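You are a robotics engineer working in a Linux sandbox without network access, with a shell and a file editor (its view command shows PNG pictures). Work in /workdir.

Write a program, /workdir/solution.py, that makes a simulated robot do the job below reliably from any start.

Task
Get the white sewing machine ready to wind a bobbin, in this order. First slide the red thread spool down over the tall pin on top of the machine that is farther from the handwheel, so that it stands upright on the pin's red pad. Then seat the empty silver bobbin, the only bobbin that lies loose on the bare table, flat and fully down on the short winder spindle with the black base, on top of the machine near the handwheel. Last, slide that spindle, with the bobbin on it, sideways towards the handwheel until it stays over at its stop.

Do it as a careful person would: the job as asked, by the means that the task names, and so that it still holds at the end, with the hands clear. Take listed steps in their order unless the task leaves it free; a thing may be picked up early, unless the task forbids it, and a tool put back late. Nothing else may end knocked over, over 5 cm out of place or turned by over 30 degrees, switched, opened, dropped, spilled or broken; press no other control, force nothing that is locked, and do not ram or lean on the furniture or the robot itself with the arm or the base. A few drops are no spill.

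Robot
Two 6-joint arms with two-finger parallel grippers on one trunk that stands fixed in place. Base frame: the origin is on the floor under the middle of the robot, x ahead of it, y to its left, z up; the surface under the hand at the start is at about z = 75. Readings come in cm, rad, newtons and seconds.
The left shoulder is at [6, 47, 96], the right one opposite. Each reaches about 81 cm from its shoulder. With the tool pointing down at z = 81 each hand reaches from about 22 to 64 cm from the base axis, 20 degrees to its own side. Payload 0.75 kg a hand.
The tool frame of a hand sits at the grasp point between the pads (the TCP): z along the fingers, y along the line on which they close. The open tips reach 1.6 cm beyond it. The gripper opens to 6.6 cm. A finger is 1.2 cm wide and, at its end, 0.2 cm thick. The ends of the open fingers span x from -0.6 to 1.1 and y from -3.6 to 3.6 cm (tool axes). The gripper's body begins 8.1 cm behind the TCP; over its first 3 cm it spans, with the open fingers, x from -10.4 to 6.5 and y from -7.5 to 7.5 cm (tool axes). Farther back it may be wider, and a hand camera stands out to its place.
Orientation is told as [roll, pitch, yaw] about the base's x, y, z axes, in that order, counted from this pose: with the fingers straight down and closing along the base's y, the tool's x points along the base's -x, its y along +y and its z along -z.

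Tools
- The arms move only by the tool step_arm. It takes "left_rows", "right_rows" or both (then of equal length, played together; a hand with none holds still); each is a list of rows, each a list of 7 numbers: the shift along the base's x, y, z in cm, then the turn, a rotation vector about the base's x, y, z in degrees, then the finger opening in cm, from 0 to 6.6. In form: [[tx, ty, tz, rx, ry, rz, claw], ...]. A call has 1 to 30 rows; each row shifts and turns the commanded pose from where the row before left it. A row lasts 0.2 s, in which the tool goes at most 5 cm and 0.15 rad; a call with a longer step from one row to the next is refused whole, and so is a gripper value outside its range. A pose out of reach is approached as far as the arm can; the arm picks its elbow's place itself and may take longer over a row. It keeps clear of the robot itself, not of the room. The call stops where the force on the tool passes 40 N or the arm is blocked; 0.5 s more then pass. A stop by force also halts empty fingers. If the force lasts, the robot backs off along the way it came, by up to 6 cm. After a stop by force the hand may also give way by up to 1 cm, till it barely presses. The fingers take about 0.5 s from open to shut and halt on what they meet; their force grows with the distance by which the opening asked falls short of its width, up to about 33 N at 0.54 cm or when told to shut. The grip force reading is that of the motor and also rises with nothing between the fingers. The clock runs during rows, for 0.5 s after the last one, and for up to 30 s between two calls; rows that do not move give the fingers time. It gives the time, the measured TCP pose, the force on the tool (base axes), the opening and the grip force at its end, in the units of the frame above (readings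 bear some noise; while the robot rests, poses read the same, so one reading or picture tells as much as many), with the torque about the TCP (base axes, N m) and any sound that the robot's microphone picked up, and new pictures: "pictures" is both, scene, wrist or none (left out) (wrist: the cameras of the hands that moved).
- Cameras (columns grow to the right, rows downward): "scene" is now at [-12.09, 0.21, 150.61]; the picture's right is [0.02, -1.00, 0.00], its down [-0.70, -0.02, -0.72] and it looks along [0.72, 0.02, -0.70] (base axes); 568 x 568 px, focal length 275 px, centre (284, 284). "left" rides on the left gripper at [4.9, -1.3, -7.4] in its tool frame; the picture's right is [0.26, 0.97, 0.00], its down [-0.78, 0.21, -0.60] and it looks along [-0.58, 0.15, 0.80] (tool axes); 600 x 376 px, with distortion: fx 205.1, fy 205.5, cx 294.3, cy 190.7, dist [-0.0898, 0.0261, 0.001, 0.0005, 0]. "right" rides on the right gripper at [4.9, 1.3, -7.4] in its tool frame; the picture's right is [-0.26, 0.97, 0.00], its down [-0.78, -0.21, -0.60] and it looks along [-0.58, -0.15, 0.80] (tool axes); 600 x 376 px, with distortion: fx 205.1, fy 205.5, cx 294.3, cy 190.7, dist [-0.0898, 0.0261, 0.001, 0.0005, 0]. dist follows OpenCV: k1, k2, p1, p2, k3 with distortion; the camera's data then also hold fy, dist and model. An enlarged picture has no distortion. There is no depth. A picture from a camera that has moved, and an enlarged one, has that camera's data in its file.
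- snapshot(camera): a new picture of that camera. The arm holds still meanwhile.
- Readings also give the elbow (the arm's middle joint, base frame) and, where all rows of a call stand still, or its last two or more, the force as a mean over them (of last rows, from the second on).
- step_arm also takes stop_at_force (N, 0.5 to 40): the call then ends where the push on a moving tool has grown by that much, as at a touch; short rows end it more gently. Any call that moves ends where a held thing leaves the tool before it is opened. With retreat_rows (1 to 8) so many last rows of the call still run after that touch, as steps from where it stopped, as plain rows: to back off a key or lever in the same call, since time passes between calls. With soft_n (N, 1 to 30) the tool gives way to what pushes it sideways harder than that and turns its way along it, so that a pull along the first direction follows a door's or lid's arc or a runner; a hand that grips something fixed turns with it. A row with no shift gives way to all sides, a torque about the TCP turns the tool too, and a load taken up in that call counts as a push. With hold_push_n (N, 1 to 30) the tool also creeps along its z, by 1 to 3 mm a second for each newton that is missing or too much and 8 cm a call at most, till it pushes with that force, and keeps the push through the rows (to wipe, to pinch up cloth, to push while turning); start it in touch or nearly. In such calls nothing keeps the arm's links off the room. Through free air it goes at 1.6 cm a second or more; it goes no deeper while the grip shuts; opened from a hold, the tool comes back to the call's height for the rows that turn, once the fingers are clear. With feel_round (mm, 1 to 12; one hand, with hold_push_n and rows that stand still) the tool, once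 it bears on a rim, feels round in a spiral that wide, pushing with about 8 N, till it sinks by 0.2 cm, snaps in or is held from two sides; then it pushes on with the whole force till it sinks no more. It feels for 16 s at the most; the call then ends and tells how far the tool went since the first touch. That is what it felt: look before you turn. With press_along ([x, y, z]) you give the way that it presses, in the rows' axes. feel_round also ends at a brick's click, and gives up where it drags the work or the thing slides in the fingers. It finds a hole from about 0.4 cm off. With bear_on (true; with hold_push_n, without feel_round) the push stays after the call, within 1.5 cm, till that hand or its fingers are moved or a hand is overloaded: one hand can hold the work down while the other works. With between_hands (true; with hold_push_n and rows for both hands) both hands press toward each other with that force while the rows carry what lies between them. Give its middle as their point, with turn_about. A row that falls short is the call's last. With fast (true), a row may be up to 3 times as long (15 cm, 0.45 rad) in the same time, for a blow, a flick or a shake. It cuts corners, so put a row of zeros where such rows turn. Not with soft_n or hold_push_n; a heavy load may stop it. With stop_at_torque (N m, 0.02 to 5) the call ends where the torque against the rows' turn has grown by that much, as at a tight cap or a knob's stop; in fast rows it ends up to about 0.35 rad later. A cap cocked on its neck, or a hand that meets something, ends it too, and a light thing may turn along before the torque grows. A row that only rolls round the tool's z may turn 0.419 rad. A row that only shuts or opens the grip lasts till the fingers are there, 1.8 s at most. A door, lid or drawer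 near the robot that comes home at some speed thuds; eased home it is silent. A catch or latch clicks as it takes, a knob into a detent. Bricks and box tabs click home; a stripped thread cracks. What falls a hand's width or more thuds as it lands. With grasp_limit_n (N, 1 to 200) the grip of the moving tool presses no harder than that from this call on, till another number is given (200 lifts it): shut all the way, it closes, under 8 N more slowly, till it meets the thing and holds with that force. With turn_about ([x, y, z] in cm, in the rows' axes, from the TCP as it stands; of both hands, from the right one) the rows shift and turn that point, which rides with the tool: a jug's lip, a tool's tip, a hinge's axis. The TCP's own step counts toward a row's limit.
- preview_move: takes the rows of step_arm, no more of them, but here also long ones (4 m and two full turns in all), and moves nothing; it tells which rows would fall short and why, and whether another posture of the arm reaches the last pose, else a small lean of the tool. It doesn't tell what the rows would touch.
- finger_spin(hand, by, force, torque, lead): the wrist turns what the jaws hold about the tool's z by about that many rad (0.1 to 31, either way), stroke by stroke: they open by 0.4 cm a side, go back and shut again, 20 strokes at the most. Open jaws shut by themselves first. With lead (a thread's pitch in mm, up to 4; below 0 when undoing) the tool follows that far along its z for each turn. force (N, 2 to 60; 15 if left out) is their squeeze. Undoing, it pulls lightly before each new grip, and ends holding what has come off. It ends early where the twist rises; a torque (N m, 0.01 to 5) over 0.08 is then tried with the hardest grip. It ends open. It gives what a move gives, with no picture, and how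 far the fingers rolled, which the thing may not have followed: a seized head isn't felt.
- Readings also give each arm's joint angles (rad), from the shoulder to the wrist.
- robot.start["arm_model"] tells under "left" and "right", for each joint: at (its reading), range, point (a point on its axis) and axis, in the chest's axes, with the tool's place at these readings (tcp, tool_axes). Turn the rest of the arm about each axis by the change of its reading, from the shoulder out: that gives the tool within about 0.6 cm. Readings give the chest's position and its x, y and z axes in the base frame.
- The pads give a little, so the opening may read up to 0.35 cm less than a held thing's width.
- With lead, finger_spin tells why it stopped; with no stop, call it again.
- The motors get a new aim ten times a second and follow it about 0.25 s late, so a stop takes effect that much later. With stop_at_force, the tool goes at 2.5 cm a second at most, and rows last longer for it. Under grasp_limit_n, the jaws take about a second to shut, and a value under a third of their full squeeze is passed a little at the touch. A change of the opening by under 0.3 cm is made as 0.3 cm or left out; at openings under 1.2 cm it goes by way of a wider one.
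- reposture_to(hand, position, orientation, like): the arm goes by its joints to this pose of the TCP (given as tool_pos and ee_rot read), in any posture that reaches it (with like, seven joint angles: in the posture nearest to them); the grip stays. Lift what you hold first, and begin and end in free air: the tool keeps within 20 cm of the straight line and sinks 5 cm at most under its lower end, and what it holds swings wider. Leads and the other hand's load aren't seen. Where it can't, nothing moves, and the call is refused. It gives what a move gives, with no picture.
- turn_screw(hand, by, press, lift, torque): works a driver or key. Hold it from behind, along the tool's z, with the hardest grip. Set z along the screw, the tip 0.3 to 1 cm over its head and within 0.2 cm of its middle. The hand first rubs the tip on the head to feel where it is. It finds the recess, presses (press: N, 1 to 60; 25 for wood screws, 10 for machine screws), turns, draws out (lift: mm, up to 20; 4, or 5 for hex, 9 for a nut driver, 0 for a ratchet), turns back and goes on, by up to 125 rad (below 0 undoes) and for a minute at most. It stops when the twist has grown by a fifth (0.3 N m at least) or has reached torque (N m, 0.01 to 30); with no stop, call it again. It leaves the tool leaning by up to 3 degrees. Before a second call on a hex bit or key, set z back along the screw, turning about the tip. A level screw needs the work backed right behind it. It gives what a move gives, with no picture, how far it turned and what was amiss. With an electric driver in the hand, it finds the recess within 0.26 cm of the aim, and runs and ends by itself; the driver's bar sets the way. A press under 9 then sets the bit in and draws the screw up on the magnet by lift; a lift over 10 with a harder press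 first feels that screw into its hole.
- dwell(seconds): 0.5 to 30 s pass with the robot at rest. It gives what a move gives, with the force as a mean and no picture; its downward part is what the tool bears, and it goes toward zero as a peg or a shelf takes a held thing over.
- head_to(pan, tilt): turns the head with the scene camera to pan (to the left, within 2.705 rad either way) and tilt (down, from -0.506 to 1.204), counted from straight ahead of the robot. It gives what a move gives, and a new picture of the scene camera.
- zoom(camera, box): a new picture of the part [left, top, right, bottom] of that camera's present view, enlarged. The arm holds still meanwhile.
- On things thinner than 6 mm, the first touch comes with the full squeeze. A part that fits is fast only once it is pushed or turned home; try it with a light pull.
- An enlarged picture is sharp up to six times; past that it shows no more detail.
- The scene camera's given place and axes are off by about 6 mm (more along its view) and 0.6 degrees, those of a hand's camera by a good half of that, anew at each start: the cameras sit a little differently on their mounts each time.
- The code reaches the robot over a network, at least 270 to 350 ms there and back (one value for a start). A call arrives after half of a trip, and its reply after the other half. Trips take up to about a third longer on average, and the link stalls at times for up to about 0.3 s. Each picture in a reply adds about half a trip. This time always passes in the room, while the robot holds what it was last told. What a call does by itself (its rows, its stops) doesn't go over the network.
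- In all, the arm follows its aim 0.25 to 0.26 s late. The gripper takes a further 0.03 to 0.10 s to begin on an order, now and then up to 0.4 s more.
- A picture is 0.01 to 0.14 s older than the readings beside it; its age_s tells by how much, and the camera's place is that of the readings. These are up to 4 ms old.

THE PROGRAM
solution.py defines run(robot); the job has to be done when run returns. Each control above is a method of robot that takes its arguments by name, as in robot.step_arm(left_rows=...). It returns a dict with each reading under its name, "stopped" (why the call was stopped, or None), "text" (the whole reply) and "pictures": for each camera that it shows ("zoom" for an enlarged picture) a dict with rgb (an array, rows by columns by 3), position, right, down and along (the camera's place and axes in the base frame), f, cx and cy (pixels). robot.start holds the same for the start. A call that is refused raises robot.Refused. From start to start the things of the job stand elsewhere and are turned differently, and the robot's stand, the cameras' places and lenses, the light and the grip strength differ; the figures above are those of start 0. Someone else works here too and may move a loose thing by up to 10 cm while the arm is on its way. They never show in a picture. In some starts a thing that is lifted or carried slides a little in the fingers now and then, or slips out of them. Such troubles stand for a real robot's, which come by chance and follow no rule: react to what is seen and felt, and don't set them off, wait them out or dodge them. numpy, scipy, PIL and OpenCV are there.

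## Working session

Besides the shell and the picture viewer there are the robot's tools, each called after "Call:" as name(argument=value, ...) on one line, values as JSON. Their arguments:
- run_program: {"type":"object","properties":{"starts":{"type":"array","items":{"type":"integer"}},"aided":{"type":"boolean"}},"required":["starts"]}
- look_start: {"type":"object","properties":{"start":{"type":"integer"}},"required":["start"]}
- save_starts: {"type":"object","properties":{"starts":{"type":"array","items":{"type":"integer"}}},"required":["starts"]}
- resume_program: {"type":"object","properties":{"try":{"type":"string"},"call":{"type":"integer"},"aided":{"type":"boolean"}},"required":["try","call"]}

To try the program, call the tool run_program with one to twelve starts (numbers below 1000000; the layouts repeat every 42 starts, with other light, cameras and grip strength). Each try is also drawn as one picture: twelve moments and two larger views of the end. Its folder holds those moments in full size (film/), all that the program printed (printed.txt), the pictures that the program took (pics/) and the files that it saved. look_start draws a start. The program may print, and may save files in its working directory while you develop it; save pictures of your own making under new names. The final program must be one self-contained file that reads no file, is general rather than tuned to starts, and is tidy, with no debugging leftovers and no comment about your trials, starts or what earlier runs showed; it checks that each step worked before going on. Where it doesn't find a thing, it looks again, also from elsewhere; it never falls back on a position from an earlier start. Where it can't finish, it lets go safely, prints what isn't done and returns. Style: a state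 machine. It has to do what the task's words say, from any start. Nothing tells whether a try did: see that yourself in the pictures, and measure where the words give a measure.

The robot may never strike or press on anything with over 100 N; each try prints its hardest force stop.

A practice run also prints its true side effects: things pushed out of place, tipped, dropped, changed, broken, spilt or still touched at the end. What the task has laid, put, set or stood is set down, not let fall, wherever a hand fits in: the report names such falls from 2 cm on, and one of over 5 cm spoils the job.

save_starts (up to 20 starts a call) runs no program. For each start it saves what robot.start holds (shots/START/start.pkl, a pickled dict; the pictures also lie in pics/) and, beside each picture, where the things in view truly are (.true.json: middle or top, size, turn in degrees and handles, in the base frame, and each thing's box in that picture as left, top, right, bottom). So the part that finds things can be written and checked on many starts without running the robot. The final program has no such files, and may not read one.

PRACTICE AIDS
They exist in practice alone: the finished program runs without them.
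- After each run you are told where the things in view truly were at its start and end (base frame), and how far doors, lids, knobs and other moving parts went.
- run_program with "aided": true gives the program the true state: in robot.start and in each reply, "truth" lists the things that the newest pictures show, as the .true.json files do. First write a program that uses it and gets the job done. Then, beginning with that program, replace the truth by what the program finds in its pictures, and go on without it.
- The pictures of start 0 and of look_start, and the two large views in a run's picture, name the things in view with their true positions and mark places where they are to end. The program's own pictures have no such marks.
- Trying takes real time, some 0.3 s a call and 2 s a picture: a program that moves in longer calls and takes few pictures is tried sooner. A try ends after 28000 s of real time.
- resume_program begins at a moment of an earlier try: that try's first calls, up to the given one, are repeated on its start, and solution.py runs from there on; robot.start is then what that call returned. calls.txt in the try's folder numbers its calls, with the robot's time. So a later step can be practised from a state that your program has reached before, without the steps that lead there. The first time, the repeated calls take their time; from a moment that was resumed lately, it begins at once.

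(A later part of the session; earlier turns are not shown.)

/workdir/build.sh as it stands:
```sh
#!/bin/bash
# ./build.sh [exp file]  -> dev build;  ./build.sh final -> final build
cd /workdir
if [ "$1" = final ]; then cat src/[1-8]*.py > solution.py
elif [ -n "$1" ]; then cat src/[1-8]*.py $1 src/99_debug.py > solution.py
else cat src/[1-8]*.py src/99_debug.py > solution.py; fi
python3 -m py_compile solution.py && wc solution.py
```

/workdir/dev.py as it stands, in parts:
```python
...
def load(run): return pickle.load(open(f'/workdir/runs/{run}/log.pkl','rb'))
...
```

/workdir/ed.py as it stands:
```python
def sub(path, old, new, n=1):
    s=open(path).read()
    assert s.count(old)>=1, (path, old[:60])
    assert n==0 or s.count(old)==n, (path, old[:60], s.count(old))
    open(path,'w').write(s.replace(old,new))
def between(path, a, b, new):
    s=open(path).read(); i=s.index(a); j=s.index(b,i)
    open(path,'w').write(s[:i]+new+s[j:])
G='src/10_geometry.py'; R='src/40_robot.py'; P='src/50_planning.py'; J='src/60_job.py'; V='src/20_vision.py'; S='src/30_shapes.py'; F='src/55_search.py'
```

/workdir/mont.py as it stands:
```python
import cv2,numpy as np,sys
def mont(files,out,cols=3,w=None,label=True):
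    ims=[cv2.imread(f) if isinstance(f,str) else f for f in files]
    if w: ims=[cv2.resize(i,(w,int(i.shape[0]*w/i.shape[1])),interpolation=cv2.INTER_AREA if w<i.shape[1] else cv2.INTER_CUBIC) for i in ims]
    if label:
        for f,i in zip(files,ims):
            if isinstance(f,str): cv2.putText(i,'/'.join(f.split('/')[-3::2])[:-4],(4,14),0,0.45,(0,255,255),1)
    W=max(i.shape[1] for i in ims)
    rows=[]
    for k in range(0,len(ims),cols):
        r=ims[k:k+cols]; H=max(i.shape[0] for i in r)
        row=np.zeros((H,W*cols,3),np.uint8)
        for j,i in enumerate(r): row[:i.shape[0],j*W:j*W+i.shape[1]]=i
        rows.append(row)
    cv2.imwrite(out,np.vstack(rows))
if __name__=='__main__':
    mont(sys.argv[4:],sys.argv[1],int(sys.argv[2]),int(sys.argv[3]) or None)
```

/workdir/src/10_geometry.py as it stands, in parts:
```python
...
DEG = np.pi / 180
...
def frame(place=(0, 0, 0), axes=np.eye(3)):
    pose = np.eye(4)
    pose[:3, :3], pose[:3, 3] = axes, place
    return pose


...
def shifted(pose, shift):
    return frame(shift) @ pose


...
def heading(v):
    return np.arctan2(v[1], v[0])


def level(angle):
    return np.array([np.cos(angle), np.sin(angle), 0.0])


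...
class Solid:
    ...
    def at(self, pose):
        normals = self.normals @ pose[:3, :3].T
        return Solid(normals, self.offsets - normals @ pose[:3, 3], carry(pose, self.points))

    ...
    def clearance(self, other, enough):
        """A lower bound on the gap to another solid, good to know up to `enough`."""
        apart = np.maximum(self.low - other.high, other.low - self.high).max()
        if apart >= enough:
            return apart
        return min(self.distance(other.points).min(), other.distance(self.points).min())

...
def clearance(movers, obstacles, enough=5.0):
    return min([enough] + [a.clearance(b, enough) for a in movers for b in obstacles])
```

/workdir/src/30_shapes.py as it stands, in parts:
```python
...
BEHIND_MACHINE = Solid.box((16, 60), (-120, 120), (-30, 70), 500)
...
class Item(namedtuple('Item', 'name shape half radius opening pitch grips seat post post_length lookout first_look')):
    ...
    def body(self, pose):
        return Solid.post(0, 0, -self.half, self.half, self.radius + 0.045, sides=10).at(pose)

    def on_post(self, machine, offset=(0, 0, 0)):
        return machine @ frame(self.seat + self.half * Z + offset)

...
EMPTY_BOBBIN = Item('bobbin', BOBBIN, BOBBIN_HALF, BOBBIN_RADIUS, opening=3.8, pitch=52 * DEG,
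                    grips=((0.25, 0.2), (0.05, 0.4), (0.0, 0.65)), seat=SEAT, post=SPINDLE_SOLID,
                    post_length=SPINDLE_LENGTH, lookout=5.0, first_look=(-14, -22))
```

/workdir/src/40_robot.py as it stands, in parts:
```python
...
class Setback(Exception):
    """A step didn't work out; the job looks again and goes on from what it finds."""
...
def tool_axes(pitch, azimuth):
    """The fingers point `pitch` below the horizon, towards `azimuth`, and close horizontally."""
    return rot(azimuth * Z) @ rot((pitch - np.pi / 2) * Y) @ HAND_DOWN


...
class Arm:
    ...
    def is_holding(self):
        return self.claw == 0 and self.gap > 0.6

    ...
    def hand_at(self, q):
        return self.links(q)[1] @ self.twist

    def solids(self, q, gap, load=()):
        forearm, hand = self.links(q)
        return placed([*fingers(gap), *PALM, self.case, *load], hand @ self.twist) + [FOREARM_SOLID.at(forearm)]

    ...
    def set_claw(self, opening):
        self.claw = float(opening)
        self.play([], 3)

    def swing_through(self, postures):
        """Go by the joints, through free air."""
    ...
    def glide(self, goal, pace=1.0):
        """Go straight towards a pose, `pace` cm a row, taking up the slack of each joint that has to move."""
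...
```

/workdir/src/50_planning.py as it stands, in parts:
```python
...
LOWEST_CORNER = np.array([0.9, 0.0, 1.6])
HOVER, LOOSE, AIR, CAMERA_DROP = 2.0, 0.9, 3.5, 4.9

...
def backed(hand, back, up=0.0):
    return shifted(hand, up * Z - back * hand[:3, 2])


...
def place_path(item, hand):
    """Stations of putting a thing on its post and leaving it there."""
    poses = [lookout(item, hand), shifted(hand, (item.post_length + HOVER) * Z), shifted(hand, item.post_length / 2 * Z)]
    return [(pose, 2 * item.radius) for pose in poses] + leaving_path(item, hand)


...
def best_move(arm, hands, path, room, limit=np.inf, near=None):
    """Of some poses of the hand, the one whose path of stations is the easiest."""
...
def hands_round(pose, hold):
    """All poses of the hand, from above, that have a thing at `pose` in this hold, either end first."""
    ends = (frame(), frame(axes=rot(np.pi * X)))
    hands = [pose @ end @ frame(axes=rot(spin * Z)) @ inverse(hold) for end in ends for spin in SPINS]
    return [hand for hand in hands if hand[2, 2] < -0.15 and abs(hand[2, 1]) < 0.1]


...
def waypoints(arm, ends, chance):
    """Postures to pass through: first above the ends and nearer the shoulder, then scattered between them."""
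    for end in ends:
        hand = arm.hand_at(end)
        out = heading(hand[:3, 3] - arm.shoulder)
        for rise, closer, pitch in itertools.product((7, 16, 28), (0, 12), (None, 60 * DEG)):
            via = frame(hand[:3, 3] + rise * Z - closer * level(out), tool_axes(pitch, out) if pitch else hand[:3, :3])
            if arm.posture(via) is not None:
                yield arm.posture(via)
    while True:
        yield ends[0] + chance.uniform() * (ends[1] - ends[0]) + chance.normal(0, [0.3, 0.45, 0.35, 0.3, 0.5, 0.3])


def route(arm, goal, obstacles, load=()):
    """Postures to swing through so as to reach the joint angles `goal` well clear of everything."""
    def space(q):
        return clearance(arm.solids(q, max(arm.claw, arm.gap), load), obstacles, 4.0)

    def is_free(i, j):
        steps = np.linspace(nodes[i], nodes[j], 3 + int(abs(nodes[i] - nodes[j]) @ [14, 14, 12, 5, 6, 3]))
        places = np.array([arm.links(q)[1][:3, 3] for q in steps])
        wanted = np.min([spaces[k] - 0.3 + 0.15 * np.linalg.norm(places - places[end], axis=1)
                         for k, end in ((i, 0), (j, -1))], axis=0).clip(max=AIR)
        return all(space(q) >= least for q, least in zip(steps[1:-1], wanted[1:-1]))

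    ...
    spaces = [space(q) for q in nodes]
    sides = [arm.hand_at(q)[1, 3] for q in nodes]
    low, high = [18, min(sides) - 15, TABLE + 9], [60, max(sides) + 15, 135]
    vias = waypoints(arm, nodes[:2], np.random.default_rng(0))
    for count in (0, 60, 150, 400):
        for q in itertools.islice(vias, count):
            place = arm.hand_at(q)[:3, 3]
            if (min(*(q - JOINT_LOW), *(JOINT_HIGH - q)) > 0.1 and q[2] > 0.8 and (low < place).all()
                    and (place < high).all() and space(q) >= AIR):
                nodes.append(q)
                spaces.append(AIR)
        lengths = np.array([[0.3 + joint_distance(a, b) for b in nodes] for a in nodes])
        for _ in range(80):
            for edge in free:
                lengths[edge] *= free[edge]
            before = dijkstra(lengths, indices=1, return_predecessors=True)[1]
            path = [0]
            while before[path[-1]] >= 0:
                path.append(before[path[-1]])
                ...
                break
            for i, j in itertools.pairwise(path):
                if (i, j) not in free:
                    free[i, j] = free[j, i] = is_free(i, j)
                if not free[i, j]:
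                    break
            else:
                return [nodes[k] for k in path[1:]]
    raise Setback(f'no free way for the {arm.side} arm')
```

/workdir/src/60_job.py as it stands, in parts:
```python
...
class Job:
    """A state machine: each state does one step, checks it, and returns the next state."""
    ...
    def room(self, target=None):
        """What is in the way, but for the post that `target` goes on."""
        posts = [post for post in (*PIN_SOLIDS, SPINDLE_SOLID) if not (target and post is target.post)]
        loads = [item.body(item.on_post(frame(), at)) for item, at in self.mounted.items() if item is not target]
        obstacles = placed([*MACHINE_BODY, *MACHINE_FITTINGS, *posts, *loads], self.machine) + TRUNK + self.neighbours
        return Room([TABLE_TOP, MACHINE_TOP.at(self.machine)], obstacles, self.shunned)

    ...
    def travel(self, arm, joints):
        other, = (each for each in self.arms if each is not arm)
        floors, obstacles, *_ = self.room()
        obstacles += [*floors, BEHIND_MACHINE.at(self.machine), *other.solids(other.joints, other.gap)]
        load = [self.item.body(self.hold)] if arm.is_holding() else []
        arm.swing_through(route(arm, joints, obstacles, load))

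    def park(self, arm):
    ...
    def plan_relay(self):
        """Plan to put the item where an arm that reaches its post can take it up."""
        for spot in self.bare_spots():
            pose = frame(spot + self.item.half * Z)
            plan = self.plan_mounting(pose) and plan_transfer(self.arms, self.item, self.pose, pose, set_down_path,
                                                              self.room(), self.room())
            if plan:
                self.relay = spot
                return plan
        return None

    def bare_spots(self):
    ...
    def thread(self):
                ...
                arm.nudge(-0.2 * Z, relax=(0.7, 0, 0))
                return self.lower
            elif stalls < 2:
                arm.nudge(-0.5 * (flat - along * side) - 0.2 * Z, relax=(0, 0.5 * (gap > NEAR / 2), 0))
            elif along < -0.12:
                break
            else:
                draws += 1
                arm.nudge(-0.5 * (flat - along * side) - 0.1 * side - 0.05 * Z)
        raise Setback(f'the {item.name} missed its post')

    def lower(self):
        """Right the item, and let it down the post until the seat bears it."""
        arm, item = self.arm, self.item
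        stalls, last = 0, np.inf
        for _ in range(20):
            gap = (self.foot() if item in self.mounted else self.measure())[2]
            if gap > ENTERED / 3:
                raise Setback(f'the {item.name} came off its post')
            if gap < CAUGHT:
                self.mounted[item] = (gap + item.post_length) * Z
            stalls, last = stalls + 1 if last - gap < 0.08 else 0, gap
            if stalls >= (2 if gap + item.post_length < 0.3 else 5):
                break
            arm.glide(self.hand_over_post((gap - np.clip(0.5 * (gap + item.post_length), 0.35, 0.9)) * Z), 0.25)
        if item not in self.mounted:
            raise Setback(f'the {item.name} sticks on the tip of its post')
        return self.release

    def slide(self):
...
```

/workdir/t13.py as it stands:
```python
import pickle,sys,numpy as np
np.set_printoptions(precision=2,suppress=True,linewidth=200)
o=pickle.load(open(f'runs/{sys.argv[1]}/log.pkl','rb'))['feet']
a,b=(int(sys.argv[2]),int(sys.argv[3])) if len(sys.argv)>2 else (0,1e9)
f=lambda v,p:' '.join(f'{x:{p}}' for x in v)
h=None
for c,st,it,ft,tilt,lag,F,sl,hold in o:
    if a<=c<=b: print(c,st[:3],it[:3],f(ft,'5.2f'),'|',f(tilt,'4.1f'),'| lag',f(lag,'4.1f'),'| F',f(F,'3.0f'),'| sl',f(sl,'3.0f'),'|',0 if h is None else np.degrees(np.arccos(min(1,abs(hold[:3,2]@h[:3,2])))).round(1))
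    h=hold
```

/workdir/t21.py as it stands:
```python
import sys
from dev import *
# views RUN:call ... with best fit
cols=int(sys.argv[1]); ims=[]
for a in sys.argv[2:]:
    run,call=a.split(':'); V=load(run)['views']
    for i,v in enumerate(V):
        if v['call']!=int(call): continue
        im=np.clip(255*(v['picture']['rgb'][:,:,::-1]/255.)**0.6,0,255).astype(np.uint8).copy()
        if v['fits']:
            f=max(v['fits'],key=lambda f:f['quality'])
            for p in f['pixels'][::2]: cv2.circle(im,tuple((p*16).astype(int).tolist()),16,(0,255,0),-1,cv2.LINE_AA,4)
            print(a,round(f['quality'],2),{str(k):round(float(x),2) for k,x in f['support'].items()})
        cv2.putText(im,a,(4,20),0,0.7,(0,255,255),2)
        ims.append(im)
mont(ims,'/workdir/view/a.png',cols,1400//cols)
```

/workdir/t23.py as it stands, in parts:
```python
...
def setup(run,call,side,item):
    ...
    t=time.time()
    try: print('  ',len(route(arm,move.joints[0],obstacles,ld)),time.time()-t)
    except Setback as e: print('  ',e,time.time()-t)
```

```bash
cd /workdir && python3 - <<'EOF'
from t23 import *
job,arm=setup('030_start19',87,'right',EMPTY_BOBBIN); item=job.item
move=best_move(arm,hands_round(item.on_post(job.machine),job.hold),lambda h:place_path(item,h),job.room(item),near=arm.joints)
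other=[x for x in job.arms if x is not arm][0]; floors,obstacles,*_=job.room(); obstacles+=[*floors,BEHIND_MACHINE.at(job.machine),*other.solids(other.joints,other.gap)]; ld=[item.body(job.hold)]
def space(q):
    S=arm.solids(q,arm.gap,ld); return min((round(float(s.clearance(o,4)),1),i,j) for i,s in enumerate(S) for j,o in enumerate(obstacles))
ends=[arm.joints,move.joints[0]]
for k,q in enumerate(itertools.islice(waypoints(arm,ends,np.random.default_rng(0)),24)):
    print(k,arm.hand_at(q)[:3,3].round(0),q.round(1),space(q),'| from start',[space(p)[0] for p in np.linspace(ends[0],q,6)][1:-1],'to goal',[space(p)[0] for p in np.linspace(q,ends[1],6)][1:-1])
EOF
```

```text
0 [ 34. -21.  90.] [ 0.5  0.5  1.6  0.6  1.5 -2.3] (1.9, 4, 3) | from start [2.0, 2.0, 2.0, 2.0] to goal [-0.8, -0.9, -1.7, -0.1]
1 [ 34. -21.  90.] [ 0.7 -0.   2.3  0.1  0.4 -0.1] (4.2, 4, 1) | from start [3.2, 3.5, 3.2, 3.4] to goal [3.4, 0.6, -2.1, 0.5]
2 [ 25. -29.  90.] [ 0.4  0.2  2.1  0.6  1.4 -2.5] (5.2, 0, 13) | from start [3.4, 5.1, 5.4, 7.0] to goal [5.0, 2.3, 0.4, -0.6]
3 [ 25. -29.  90.] [ 0.7 -0.4  2.7  0.1  0.4 -0.1] (4.3, 9, 15) | from start [3.3, 5.3, 4.1, 4.9] to goal [4.7, 4.3, 0.9, 2.0]
4 [ 34. -21.  99.] [ 0.5  0.4  1.5  0.6  1.7 -2.2] (1.9, 4, 3) | from start [1.6, 1.4, 1.4, 1.6] to goal [1.3, 0.9, -0.5, 1.2]
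5 [ 34. -21.  99.] [ 0.7 -0.2  2.1  0.   0.7 -0. ] (4.2, 4, 1) | from start [1.9, 2.6, 2.8, 3.4] to goal [4.2, 1.5, 1.3, 2.6]
6 [ 25. -29.  99.] [ 0.4  0.   2.   0.6  1.7 -2.4] (7.5, 5, 15) | from start [3.2, 4.8, 4.7, 6.9] to goal [5.5, 4.1, 1.9, 1.8]
7 [ 25. -29.  99.] [ 0.7 -0.6  2.5  0.1  0.8 -0. ] (5.4, 6, 15) | from start [3.1, 5.0, 7.0, 4.7] to goal [6.6, 6.7, 3.8, 4.0]
8 [ 34. -21. 111.] [ 0.5  0.3  1.2  0.7  2.  -2. ] (6.4, 2, 1) | from start [0.8, 0.2, 0.5, 3.8] to goal [4.1, 2.9, 3.1, 3.4]
9 [ 34. -21. 111.] [ 0.7 -0.2  1.8  0.   1.1 -0. ] (7.7, 8, 1) | from start [1.2, 1.5, 3.5, 4.9] to goal [5.3, 5.9, 4.9, 5.0]
10 [ 25. -29. 111.] [ 0.4 -0.1  1.7  0.6  2.  -2.1] (8.7, 8, 15) | from start [2.7, 3.7, 4.4, 6.4] to goal [7.7, 5.8, 4.1, 3.6]
11 [ 25. -29. 111.] [ 0.7 -0.6  2.1  0.   1.2 -0. ] (8.9, 0, 15) | from start [2.3, 4.2, 8.0, 8.1] to goal [12.1, 8.3, 7.9, 6.6]
12 [ 48.  -7. 120.] [ 0.6  0.5  0.5  0.4  1.5 -0.5] (8.5, 8, 10) | from start [-1.2, -1.6, -2.7, 2.2] to goal [7.3, 6.0, 4.6, 4.0]
13 [ 39. -16. 120.] [ 0.6 -0.   1.3  0.5  1.3 -0.6] (12.0, 0, 10) | from start [-0.3, -0.4, 1.8, 4.9] to goal [10.4, 8.7, 7.1, 5.4]
14 [ 39. -16. 120.] [0.7 0.1 1.1 0.  1.5 0. ] (11.4, 0, 10) | from start [-0.6, -1.5, 1.5, 4.3] to goal [9.6, 8.1, 6.5, 5.0]
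15 [ 39. -16. 129.] [ 0.6  0.2  0.7  0.4  1.6 -0.5] (15.0, 9, 8) | from start [-1.3, -1.0, 2.0, 10.6] to goal [13.9, 11.7, 8.5, 5.2]
16 [ 42. -18.  83.] [ 0.5  0.7  1.3  0.4  1.4 -0.9] (-3.8, 5, 1) | from start [1.9, 0.8, -1.6, -2.7] to goal [-4.5, -1.7, -2.5, -0.6]
17 [ 43. -32. 159.] [ 0.4 -0.1  1.   0.5  0.1 -1.2] (19.1, 9, 3) | from start [-0.4, 1.2, 5.6, 9.1] to goal [14.6, 11.3, 10.7, 10.4]
18 [ 41. -22. 117.] [ 0.4  0.2  1.1  0.6  1.7 -1.2] (10.3, 8, 17) | from start [0.2, 0.8, 3.0, 4.9] to goal [8.5, 7.3, 6.0, 5.4]
19 [ 34. -29.  71.] [ 0.3  0.7  1.9  0.6  1.  -2.5] (-5.7, 8, 16) | from start [3.2, 0.9, -1.5, -3.6] to goal [-0.8, -1.5, -0.7, -2.5]
20 [ 34. -15. 123.] [ 0.6 -0.   1.1  0.5  1.5 -1.1] (12.7, 2, 10) | from start [-0.5, -0.4, 2.4, 7.3] to goal [10.2, 8.4, 6.7, 5.3]
21 [ 51. -21.  87.] [ 0.3  0.5  1.7  1.   0.7 -1.4] (4.0, 5, 3) | from start [3.0, 1.9, 0.8, 1.9] to goal [1.4, -1.7, -2.3, 0.2]
22 [ 23. -11. 105.] [ 0.8  0.6  1.2  1.   2.2 -0.8] (2.1, 6, 17) | from start [0.9, -0.4, -1.1, 0.1] to goal [1.8, 1.1, 2.1, 1.8]
23 [ 37. -13. 146.] [ 0.7 -0.1  1.1  0.7  0.5 -0.8] (17.1, 9, 8) | from start [-1.7, -2.3, 4.8, 15.7] to goal [15.9, 15.1, 13.5, 8.0]
```

```bash
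cd /workdir && python3 - <<'EOF'
from ed import *
sub(P,'''def route(arm, goal, obstacles, load=()):
    """Postures to swing through so as to reach the joint angles `goal` well clear of everything."""
''','''def route(arm, goal, obstacles, load, air):
    """Postures to swing through so as to reach the joint angles `goal`, `air` cm clear of everything; or None."""
''')
sub(P,'.clip(max=AIR)','.clip(max=air)')
sub(P,'space(q) >= AIR):','space(q) >= air):')
sub(P,'spaces.append(AIR)','spaces.append(air)')
sub(P,'''    raise Setback(f'no free way for the {arm.side} arm')
''','''    return None
''')
sub(P,'HOVER, LOOSE, AIR, CAMERA_DROP = 2.0, 0.9, 3.5, 4.9','HOVER, LOOSE, CAMERA_DROP = 2.0, 0.9, 4.9')
between(P,'''    """Postures to pass through: first above''','    while True:','''    """Postures to pass through: first behind the ends, above them and nearer the shoulder, then scattered."""
    for hand in map(arm.hand_at, ends):
        out = heading(hand[:3, 3] - arm.shoulder)
        vias = [frame(hand[:3, 3] + rise * Z - closer * level(out), axes) for rise, closer, axes in
                itertools.product((7, 16, 28), (0, 12), (hand[:3, :3], tool_axes(60 * DEG, out)))]
        yield from (q for q in map(arm.posture, [backed(hand, 6, 1), *vias]) if q is not None)
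''')
sub(J,'''        arm.swing_through(route(arm, joints, obstacles, load))
''','''        for air in (3.5, 2.4, 1.3):
            postures = route(arm, joints, obstacles, load, air)
            if postures:
                return arm.swing_through(postures)
        raise Setback(f'no free way for the {arm.side} arm')
''')
sub('t23.py','''    try: print('  ',len(route(arm,move.joints[0],obstacles,ld)),time.time()-t)
    except Setback as e: print('  ',e,time.time()-t)''','''    print('  ',[len(route(arm,move.joints[0],obstacles,ld,air) or ()) for air in(3.5,2.4,1.3)],time.time()-t)''')
EOF
python3 t23.py | grep -v "(" ; python3 t13.py 030_start35 0 135 | cut -c1-110
```

```text
   [3, 3, 2] 0.9006361961364746
   [0, 3, 3] 1.4467809200286865
   [0, 3, 2] 1.3202214241027832
27 thr red -17.82 -0.28  0.75 |  3.8 -0.6 | lag  0.0 -0.4 -2.3 | F  -1  -1  -7 | sl  -2 -18  -8 | 0
30 thr red -4.32  0.15  1.66 |  0.1 -0.4 | lag  0.8 -0.4 -3.4 | F  -1   2  -9 | sl   2 -25  -9 | 0.1
33 thr red  0.17  0.09  1.31 |  0.0 -6.8 | lag -0.0 -0.2 -0.9 | F -26  15 -10 | sl   2  16  -5 | 0.2
35 thr red  0.23  0.10  1.26 |  0.3 -6.6 | lag  0.2 -0.1 -0.9 | F   9  -4   5 | sl   1   1   4 | 0.1
37 thr red  0.02  0.10  0.81 |  0.9 -6.1 | lag  0.2  0.1 -0.8 | F   6  -3   5 | sl   1   6   4 | 0.3
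39 thr red -0.06 -0.04  0.26 |  1.4 -6.5 | lag  0.2  0.0 -1.1 | F   8  -4   5 | sl   1   3   4 | 0.1
41 thr red -0.13 -0.07  0.22 |  1.4 -6.4 | lag  0.2  0.1 -1.0 | F  -4   2   0 | sl   0   8   1 | 0.0
43 thr red -0.07 -0.28  0.19 |  0.9 -6.1 | lag  0.2 -0.1 -1.1 | F -13   7  -4 | sl   1   9  -2 | 0.5
45 thr red -0.14 -0.30  0.18 |  1.2 -6.0 | lag  0.2 -0.2 -1.2 | F   2  -2   2 | sl  -2   1   1 | 0.3
47 thr red -0.09 -0.30  0.02 |  0.9 -6.3 | lag  0.2 -0.3 -1.2 | F  15 -10   9 | sl  -4   2   6 | 0.3
49 thr red -0.04 -0.30  0.02 |  0.6 -6.3 | lag  0.2 -0.3 -1.0 | F  17 -11  10 | sl  -5   4   8 | 0.0
51 thr red -0.05 -0.31  0.01 |  0.9 -6.4 | lag  0.2 -0.3 -0.8 | F  19 -13  12 | sl  -5   6   9 | 0.6
53 thr red -0.06 -0.32  0.01 |  1.1 -6.3 | lag  0.1 -0.4 -0.8 | F   6  -5   5 | sl  -4   5   4 | 0.2
55 thr red -0.08 -0.32  0.00 |  1.2 -6.4 | lag  0.1 -0.5 -0.7 | F  16 -11  10 | sl  -6   4   8 | 0.2
57 thr red -0.08 -0.32  0.00 |  1.3 -6.1 | lag  0.1 -0.6 -0.7 | F  20 -14  12 | sl  -8   4   9 | 0.3
59 thr red -0.10 -0.31  0.01 |  1.2 -6.2 | lag  0.0 -0.7 -0.6 | F  10  -8   8 | sl  -7   6   6 | 0.2
61 thr red -0.10 -0.31  0.01 |  1.3 -6.1 | lag -0.0 -0.8 -0.6 | F   9  -8   8 | sl  -8   9   7 | 0.1
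63 thr red -0.09 -0.31  0.01 |  1.2 -5.9 | lag -0.1 -0.9 -0.5 | F  -2  -3   4 | sl  -8  13   4 | 0.1
65 thr red -0.08 -0.30  0.00 |  1.5 -5.8 | lag -0.1 -0.9 -0.5 | F  -9   3  -0 | sl  -4  13   1 | 0.3
67 thr red -0.08 -0.27 -0.00 |  1.4 -5.7 | lag -0.1 -1.0 -0.4 | F  -6  -0   2 | sl  -7  14   3 | 0.1
69 thr red -0.09 -0.27 -0.00 |  1.5 -5.6 | lag -0.2 -1.1 -0.4 | F  11 -11  10 | sl -10  12   9 | 0.1
71 thr red -0.11 -0.25  0.07 |  1.3 -5.7 | lag -0.2 -1.2 -0.3 | F  11 -10   9 | sl  -9  10   8 | 0.1
73 thr red -0.11 -0.25  0.07 |  1.3 -5.6 | lag -0.2 -1.3 -0.3 | F   7  -8   9 | sl -10  14   8 | 0.1
75 thr red -0.09 -0.25  0.00 |  1.7 -5.8 | lag -0.3 -1.4 -0.2 | F  17 -15  14 | sl -13  12  12 | 0.4
77 thr red -0.10 -0.24 -0.00 |  1.9 -5.6 | lag -0.3 -1.4  0.0 | F  18 -16  15 | sl -14  14  12 | 0.4
79 thr red -0.08 -0.24 -0.00 |  1.8 -5.5 | lag -0.4 -1.3  0.2 | F  18 -16  15 | sl -14  15  13 | 0.2
81 thr red -0.13 -0.25  0.06 |  1.6 -5.3 | lag -0.4 -1.4  0.3 | F   9 -11  11 | sl -14  16   9 | 0.2
83 thr red -0.15 -0.24  0.01 |  2.2 -5.3 | lag -0.5 -1.5  0.3 | F  -0  -6   7 | sl -14  20   7 | 0.4
85 thr red -0.07 -0.23 -0.00 |  2.8 -5.1 | lag -0.5 -1.6  0.5 | F  15 -15  15 | sl -16  20  13 | 0.8
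87 thr red -0.08 -0.23  0.00 |  3.4 -4.8 | lag -0.5 -1.5  0.7 | F  14 -15  15 | sl -16  23  14 | 0.6
89 thr red -0.10 -0.23 -0.00 |  3.8 -4.7 | lag -0.5 -1.6  0.7 | F   5 -10  12 | sl -16  25  11 | 0.5
91 thr red -0.13 -0.22  0.07 |  4.1 -4.6 | lag -0.5 -1.7  0.8 | F  10 -12  13 | sl -15  24  12 | 0.3
93 thr red -0.14 -0.23  0.07 |  4.0 -4.5 | lag -0.6 -1.8  0.8 | F  13 -15  15 | sl -18  24  14 | 0.2
99 thr red -23.93 -0.42  1.67 | -0.6 -1.9 | lag  0.6 -0.5 -1.3 | F  12 -10   4 | sl   3 -18   7 | 4.6
102 thr red -5.89  0.13  2.56 | -0.2  0.3 | lag  0.1  0.0 -1.1 | F -13  10  -5 | sl   4  12  -5 | 0.6
104 thr red  0.00  0.04  1.32 |  1.1 -6.4 | lag -0.0 -0.3 -1.0 | F -26  14 -10 | sl   1  16  -5 | 0.7
106 thr red  0.02  0.11  1.29 |  1.7 -6.0 | lag  0.2 -0.1 -1.0 | F   9  -5   7 | sl   0   6   5 | 0.5
108 thr red  0.07 -0.00  0.27 |  2.3 -5.8 | lag  0.3 -0.1 -1.5 | F  11  -7   5 | sl  -2  -3   3 | 0.1
110 thr red -0.03  0.02  0.09 |  2.7 -5.5 | lag  0.2 -0.0 -1.4 | F -22  13  -9 | sl   4  11  -5 | 0.3
112 thr red -0.01  0.03  0.21 |  2.7 -5.4 | lag  0.2 -0.0 -1.1 | F  -3   3   1 | sl   2  10   2 | 0.2
114 thr red -0.00  0.01  0.15 |  2.5 -5.5 | lag  0.3  0.0 -1.3 | F  12  -6   7 | sl   0   2   5 | 0.2
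116 thr red  0.00 -0.02  0.08 |  2.5 -5.6 | lag  0.3 -0.0 -1.2 | F  14  -8   9 | sl  -2   4   7 | 0.3
118 thr red  0.01 -0.02  0.08 |  2.5 -5.6 | lag  0.3 -0.0 -1.0 | F  15  -9  10 | sl  -2   5   8 | 0.1
120 thr red  0.01 -0.02  0.08 |  2.3 -6.0 | lag  0.3 -0.0 -0.8 | F  21 -12  13 | sl  -2   7  10 | 0.4
122 thr red  0.03 -0.02  0.08 |  2.0 -6.2 | lag  0.3 -0.1 -0.8 | F  18 -11  11 | sl  -3   4   8 | 0.1
124 thr red -0.23  0.00  0.02 |  2.9 -5.8 | lag  0.2 -0.2 -0.8 | F -11   6  -3 | sl   1  11  -1 | 0.1
126 thr red -0.25 -0.03 -0.05 |  3.5 -5.2 | lag  0.1 -0.2 -0.7 | F   7  -6   8 | sl  -3  15   8 | 0.8
128 thr red -0.25 -0.06 -0.55 |  4.8 -5.9 | lag  0.1 -0.3 -0.9 | F  11  -8   9 | sl  -5  12   8 | 1.2
130 low red -0.30 -0.06 -0.60 |  5.7 -5.7 | lag  0.2 -0.0 -0.8 | F  -2   1   4 | sl   0  16   4 | 1.2
132 low red -0.28 -0.09 -1.20 |  0.7  0.3 | lag  0.6 -0.5 -2.7 | F  19 -13   3 | sl  -6 -21   4 | 0.9
133 low red -0.21 -0.09 -2.05 | -0.1  0.0 | lag -0.1 -0.3 -0.0 | F  -1  -2   7 | sl  -7  23   7 | 0.0
134 low red -0.10 -0.13 -2.22 | -0.5  0.1 | lag -0.2 -0.4  0.7 | F  -4  -2   9 | sl  -8  33   9 | 0.0
135 low red -0.11 -0.09 -2.61 | -0.8 -0.1 | lag -0.4 -0.5  1.2 | F  -1  -4  11 | sl -10  35  11 | 0.0
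```

```bash
cd /workdir && cat > t24.py <<'EOF'
import os,sys
from dev import *
# threading episodes: measures, measures in contact, landing offset, lateral wind-up, outcome
rows=[]
for run in sorted(os.listdir('runs')):
    if run[:3] not in sys.argv[1:]: continue
    L=load(run); ev=L['events']
    for j,e in enumerate(ev[:-1]):
        if e[2]!='thread': continue
        F=[f for f in L['feet'] if e[0]<=f[0]<=ev[j+1][0] and f[1]=='thread'][2:]
        C=[f for f in F if f[3][2]<0.13]
        if not C: rows.append((e[3][:3],run[:3]+run[9:],len(F),0,0,0,0,0,ev[j+1][2])); continue
        s=-np.sign(C[0][4][1])
        rows.append((e[3][:3],run[:3]+'_'+run[9:],len(F),len(C),round(C[0][3][0],2),round(-s*C[0][3][1],2),round(max(abs(f[5][1]-C[0][5][1]) for f in C),1),round(C[-1][7][1]-C[0][7][1]),ev[j+1][2]))
for it in('red','bob'):
    R=[r for r in rows if r[0]==it]; print(it,len(R),'contact measures',sorted(r[3] for r in R))
    print('  landing along',np.percentile([r[5] for r in R],[0,10,50,90,100]),'across',np.percentile([r[4] for r in R],[0,10,50,90,100]))
    for r in R:
        if r[3]>13 or r[-1]!='lower': print('  ',*r)
EOF
python3 t24.py 027 028 029 030; python3 t13.py 030_start14 85 133 | cut -c1-110;python3 t13.py 030_start2 100 110 | cut -c1-110
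```

```text
red 48 contact measures [2, 2, 2, 2, 2, 2, 2, 2, 2, 2, 2, 2, 2, 2, 3, 3, 3, 3, 3, 3, 3, 3, 3, 3, 3, 3, 3, 3, 4, 4, 4, 4, 4, 4, 4, 4, 4, 5, 5, 5, 5, 5, 5, 5, 8, 15, 24, 38]
  landing along [-0.02   0.097  0.195  0.25   0.3  ] across [-0.14  -0.116 -0.04   0.02   0.05 ]
   red 027_24 45 38 -0.05 0.19 1.2 6 recover
   red 028_102 19 15 -0.09 0.14 0.8 12 lower
   red 030_35 31 24 -0.09 0.3 1.5 22 recover
bob 47 contact measures [0, 0, 4, 5, 6, 6, 6, 7, 7, 7, 7, 7, 7, 7, 7, 7, 7, 7, 7, 7, 7, 7, 8, 8, 8, 8, 8, 8, 8, 8, 9, 9, 9, 9, 9, 10, 10, 10, 10, 11, 11, 11, 12, 12, 12, 16, 17]
  landing along [0.    0.072 0.17  0.228 0.33 ] across [-0.14  -0.1   -0.03   0.024  0.06 ]
   bob 02739 0 0 0 0 0 0 recover
   bob 028_100 20 16 -0.01 0.21 0.9 4 lower
   bob 030_14 21 17 -0.11 0.28 0.7 0 lower
   bob 0302 1 0 0 0 0 0 recover
85 thr bob -0.08 -0.07  2.72 | -0.2 -0.6 | lag  0.0  0.1 -0.4 | F   4  -4   8 | sl   2  15   8 | 0.1
87 thr bob -0.01 -0.25  1.38 |  0.2 -5.5 | lag  0.0  0.4 -0.8 | F -20  15 -11 | sl  -3  12  -8 | 0.1
89 thr bob -0.02 -0.27  1.28 |  0.2 -5.3 | lag  0.1  0.3 -0.7 | F   5  -2   7 | sl  -2  11   6 | 0.0
91 thr bob -0.02 -0.26  0.94 |  0.4 -5.5 | lag  0.1  0.1 -0.7 | F  -4   3  -1 | sl  -1   5  -1 | 0.0
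93 thr bob -0.08 -0.29  0.62 |  0.6 -5.6 | lag  0.1  0.0 -0.7 | F   9  -6   8 | sl   0   7   7 | 0.1
95 thr bob -0.11 -0.28  0.06 |  1.0 -5.8 | lag  0.1 -0.1 -1.1 | F  11  -8   8 | sl   2   2   7 | 0.0
97 thr bob -0.10 -0.28 -0.02 |  1.0 -5.6 | lag  0.0 -0.1 -1.0 | F  11  -8   8 | sl   1   1   7 | 0.1
99 thr bob  0.00 -0.29 -0.05 |  0.7 -5.7 | lag  0.0 -0.1 -0.8 | F   5  -4   6 | sl   1   7   6 | 0.1
101 thr bob  0.08 -0.34 -0.06 |  0.4 -5.6 | lag  0.1 -0.1 -0.7 | F  12 -10  11 | sl   3   9  11 | 0.0
103 thr bob  0.09 -0.35 -0.05 |  0.3 -5.5 | lag  0.2 -0.1 -0.5 | F   8  -7   9 | sl   2  12   9 | 0.0
105 thr bob  0.09 -0.35 -0.05 |  0.2 -5.7 | lag  0.2 -0.2 -0.4 | F   7  -6   7 | sl   2   5   6 | 0.0
107 thr bob  0.08 -0.32 -0.06 |  0.3 -5.7 | lag  0.2 -0.3 -0.4 | F   8  -5   6 | sl  -0   3   6 | 0.0
109 thr bob  0.05 -0.30 -0.05 |  0.3 -5.8 | lag  0.2 -0.4 -0.3 | F   7  -5   6 | sl  -0   3   5 | 0.0
111 thr bob -0.11 -0.19 -0.00 |  0.6 -5.8 | lag  0.2 -0.4 -0.2 | F   1  -1   2 | sl   1   6   2 | 0.0
113 thr bob -0.06 -0.20 -0.04 |  0.6 -5.8 | lag  0.1 -0.5 -0.2 | F  15 -12  12 | sl   4   6  11 | 0.0
115 thr bob -0.05 -0.19 -0.04 |  0.5 -5.7 | lag  0.1 -0.4 -0.0 | F  18 -15  17 | sl   5  12  16 | 0.0
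117 thr bob -0.05 -0.18 -0.04 |  0.4 -5.7 | lag  0.1 -0.4  0.2 | F  15 -13  16 | sl   4  16  15 | 0.0
119 thr bob -0.03 -0.16 -0.04 |  0.3 -5.6 | lag  0.1 -0.5  0.2 | F  17 -15  17 | sl   6  15  16 | 0.1
121 thr bob -0.03 -0.14 -0.04 |  0.2 -5.7 | lag  0.0 -0.6  0.3 | F   1  -2   5 | sl   3  13   5 | 0.1
123 thr bob  0.01 -0.12 -0.06 |  0.1 -5.8 | lag  0.0 -0.7  0.4 | F  11 -10  11 | sl   4   8  10 | 0.1
125 thr bob -0.01 -0.04 -0.04 | -0.0 -5.8 | lag  0.0 -0.7  0.4 | F  13 -12  13 | sl   6  11  12 | 0.1
127 thr bob -0.08  0.01 -0.19 |  0.2 -5.9 | lag  0.0 -0.7  0.3 | F   6  -6   5 | sl   3   2   5 | 0.1
129 low bob -0.07  0.01 -0.26 |  0.2 -5.9 | lag  0.1 -0.6  0.4 | F   4  -4   4 | sl   2   1   3 | 0.1
131 low bob -0.02 -0.00 -1.41 |  0.5 -0.1 | lag  0.2 -0.7 -1.1 | F  19 -14   6 | sl   4 -20   6 | 0.3
132 low bob -0.02  0.01 -1.42 | -0.2 -0.1 | lag  0.3 -0.5 -0.8 | F  27 -18  12 | sl   0 -17  12 | 0.0
133 low bob  0.01  0.02 -1.42 | -0.7  0.3 | lag  0.2 -0.5  0.3 | F  14  -9   8 | sl   0  -2   9 | 0.0
103 thr bob -1.46  0.40  3.50 |  2.4  4.6 | lag -0.1  0.1 -0.5 | F -12  16  -8 | sl  -2  13  -6 | 12.5
105 thr bob -0.31  0.23  2.06 |  0.2  0.1 | lag -0.1  0.2 -0.6 | F -11  15  -6 | sl  -1  15  -5 | 0.2
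107 thr bob  0.05 -0.37  1.44 | -0.0 -5.7 | lag -0.1  0.0 -0.5 | F -13  18  -8 | sl  -2  13  -6 | 0.1
```

```bash
cd /workdir && python3 - <<'EOF'
from ed import *
sub(J,"- 0.1 * side - 0.05 * Z)","- 0.1 * side - 0.05 * (draws < 4) * Z)")
EOF
python3 t21.py 3 030_start2:107 030_start2:109 030_start2:111 030_start2:192 030_start2:195 030_start2:197 030_start19:27 030_start19:31 030_start19:33
```

```text
030_start2:107 0.9 {'pin': 0.89, 'point': 0.87, 'stop': 0.85, 'pad': 0.97, 'spindle': 0.92, 'base': 0.87}
030_start2:109 0.35 {'face': 0.35, 'hole': 0.03, 'rim': 0.38, 'hub': 0.74}
030_start2:192 0.79 {'face': 0.79, 'hole': 0.62, 'rim': 0.8, 'hub': 1.0}
030_start2:197 0.49 {'face': 0.63, 'hole': 0.42, 'rim': 0.31, 'hub': 0.57}
030_start19:31 0.72 {'hole': 0.4, 'neck': 0.79, 'face': 0.74, 'thread': 0.71, 'rim': 0.77}
030_start19:33 0.66 {'hole': 0.38, 'neck': 0.88, 'face': 0.64, 'thread': 0.67, 'rim': 0.68}
```

View /workdir/view/a.png

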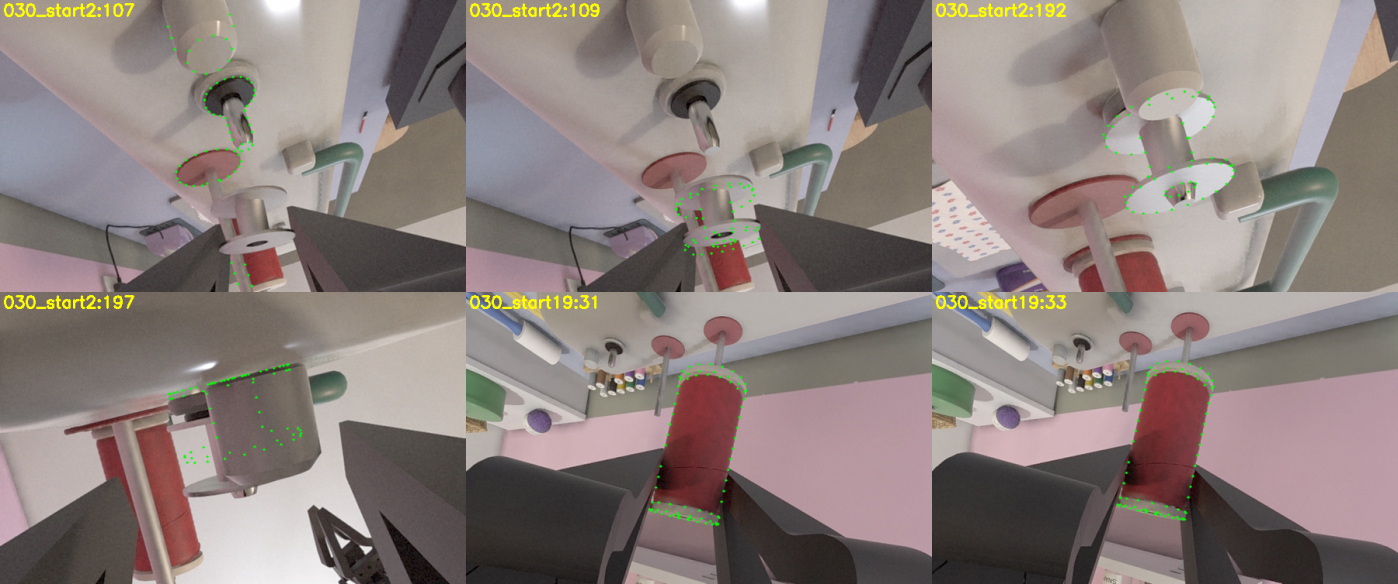

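```bash
cd /workdir && python3 - <<'EOF'
from ed import *
sub(J,'''            raise Setback(f'the {item.name} sticks on the tip of its post')
''','''            raise Setback(f'the {item.name} sticks on the tip of its post')
        self.shunned = []
''')
EOF
cat > exp/k1.py <<'EOF'


# experiment: blind head / forced drops, by start position
def _mode(job):
    return int(abs(job.head.robot.start['pictures']['scene']['position'][0]) * 100) % 3
_hl = Job.head_look
def _head_look(s, spots):
    if s.item not in s.handled: return iter(())
    return _hl(s, spots)
Job.head_look = _head_look
_DROPPED = set()
_travel = Job.travel
def _tr(s, arm, joints):
    if arm.is_holding() and s.item not in _DROPPED:
        _DROPPED.add(s.item); m = (_mode(s) + (s.item is EMPTY_BOBBIN)) % 3
        if m == 1:
            a, b = arm.hand_at(arm.joints), arm.hand_at(joints)
            arm.glide(shifted(arm.pose, 12 * Z), 2)
        if m == 2:
            _travel(s, arm, joints)
        arm.set_claw(4); arm.set_claw(0); print('   dropped', s.item.name, m, arm.place.round(0))
        raise Setback('dropped')
    return _travel(s, arm, joints)
Job.travel = _tr
EOF
./build.sh exp/k1.py
```

```text
 1599  9655 78167 solution.py
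```

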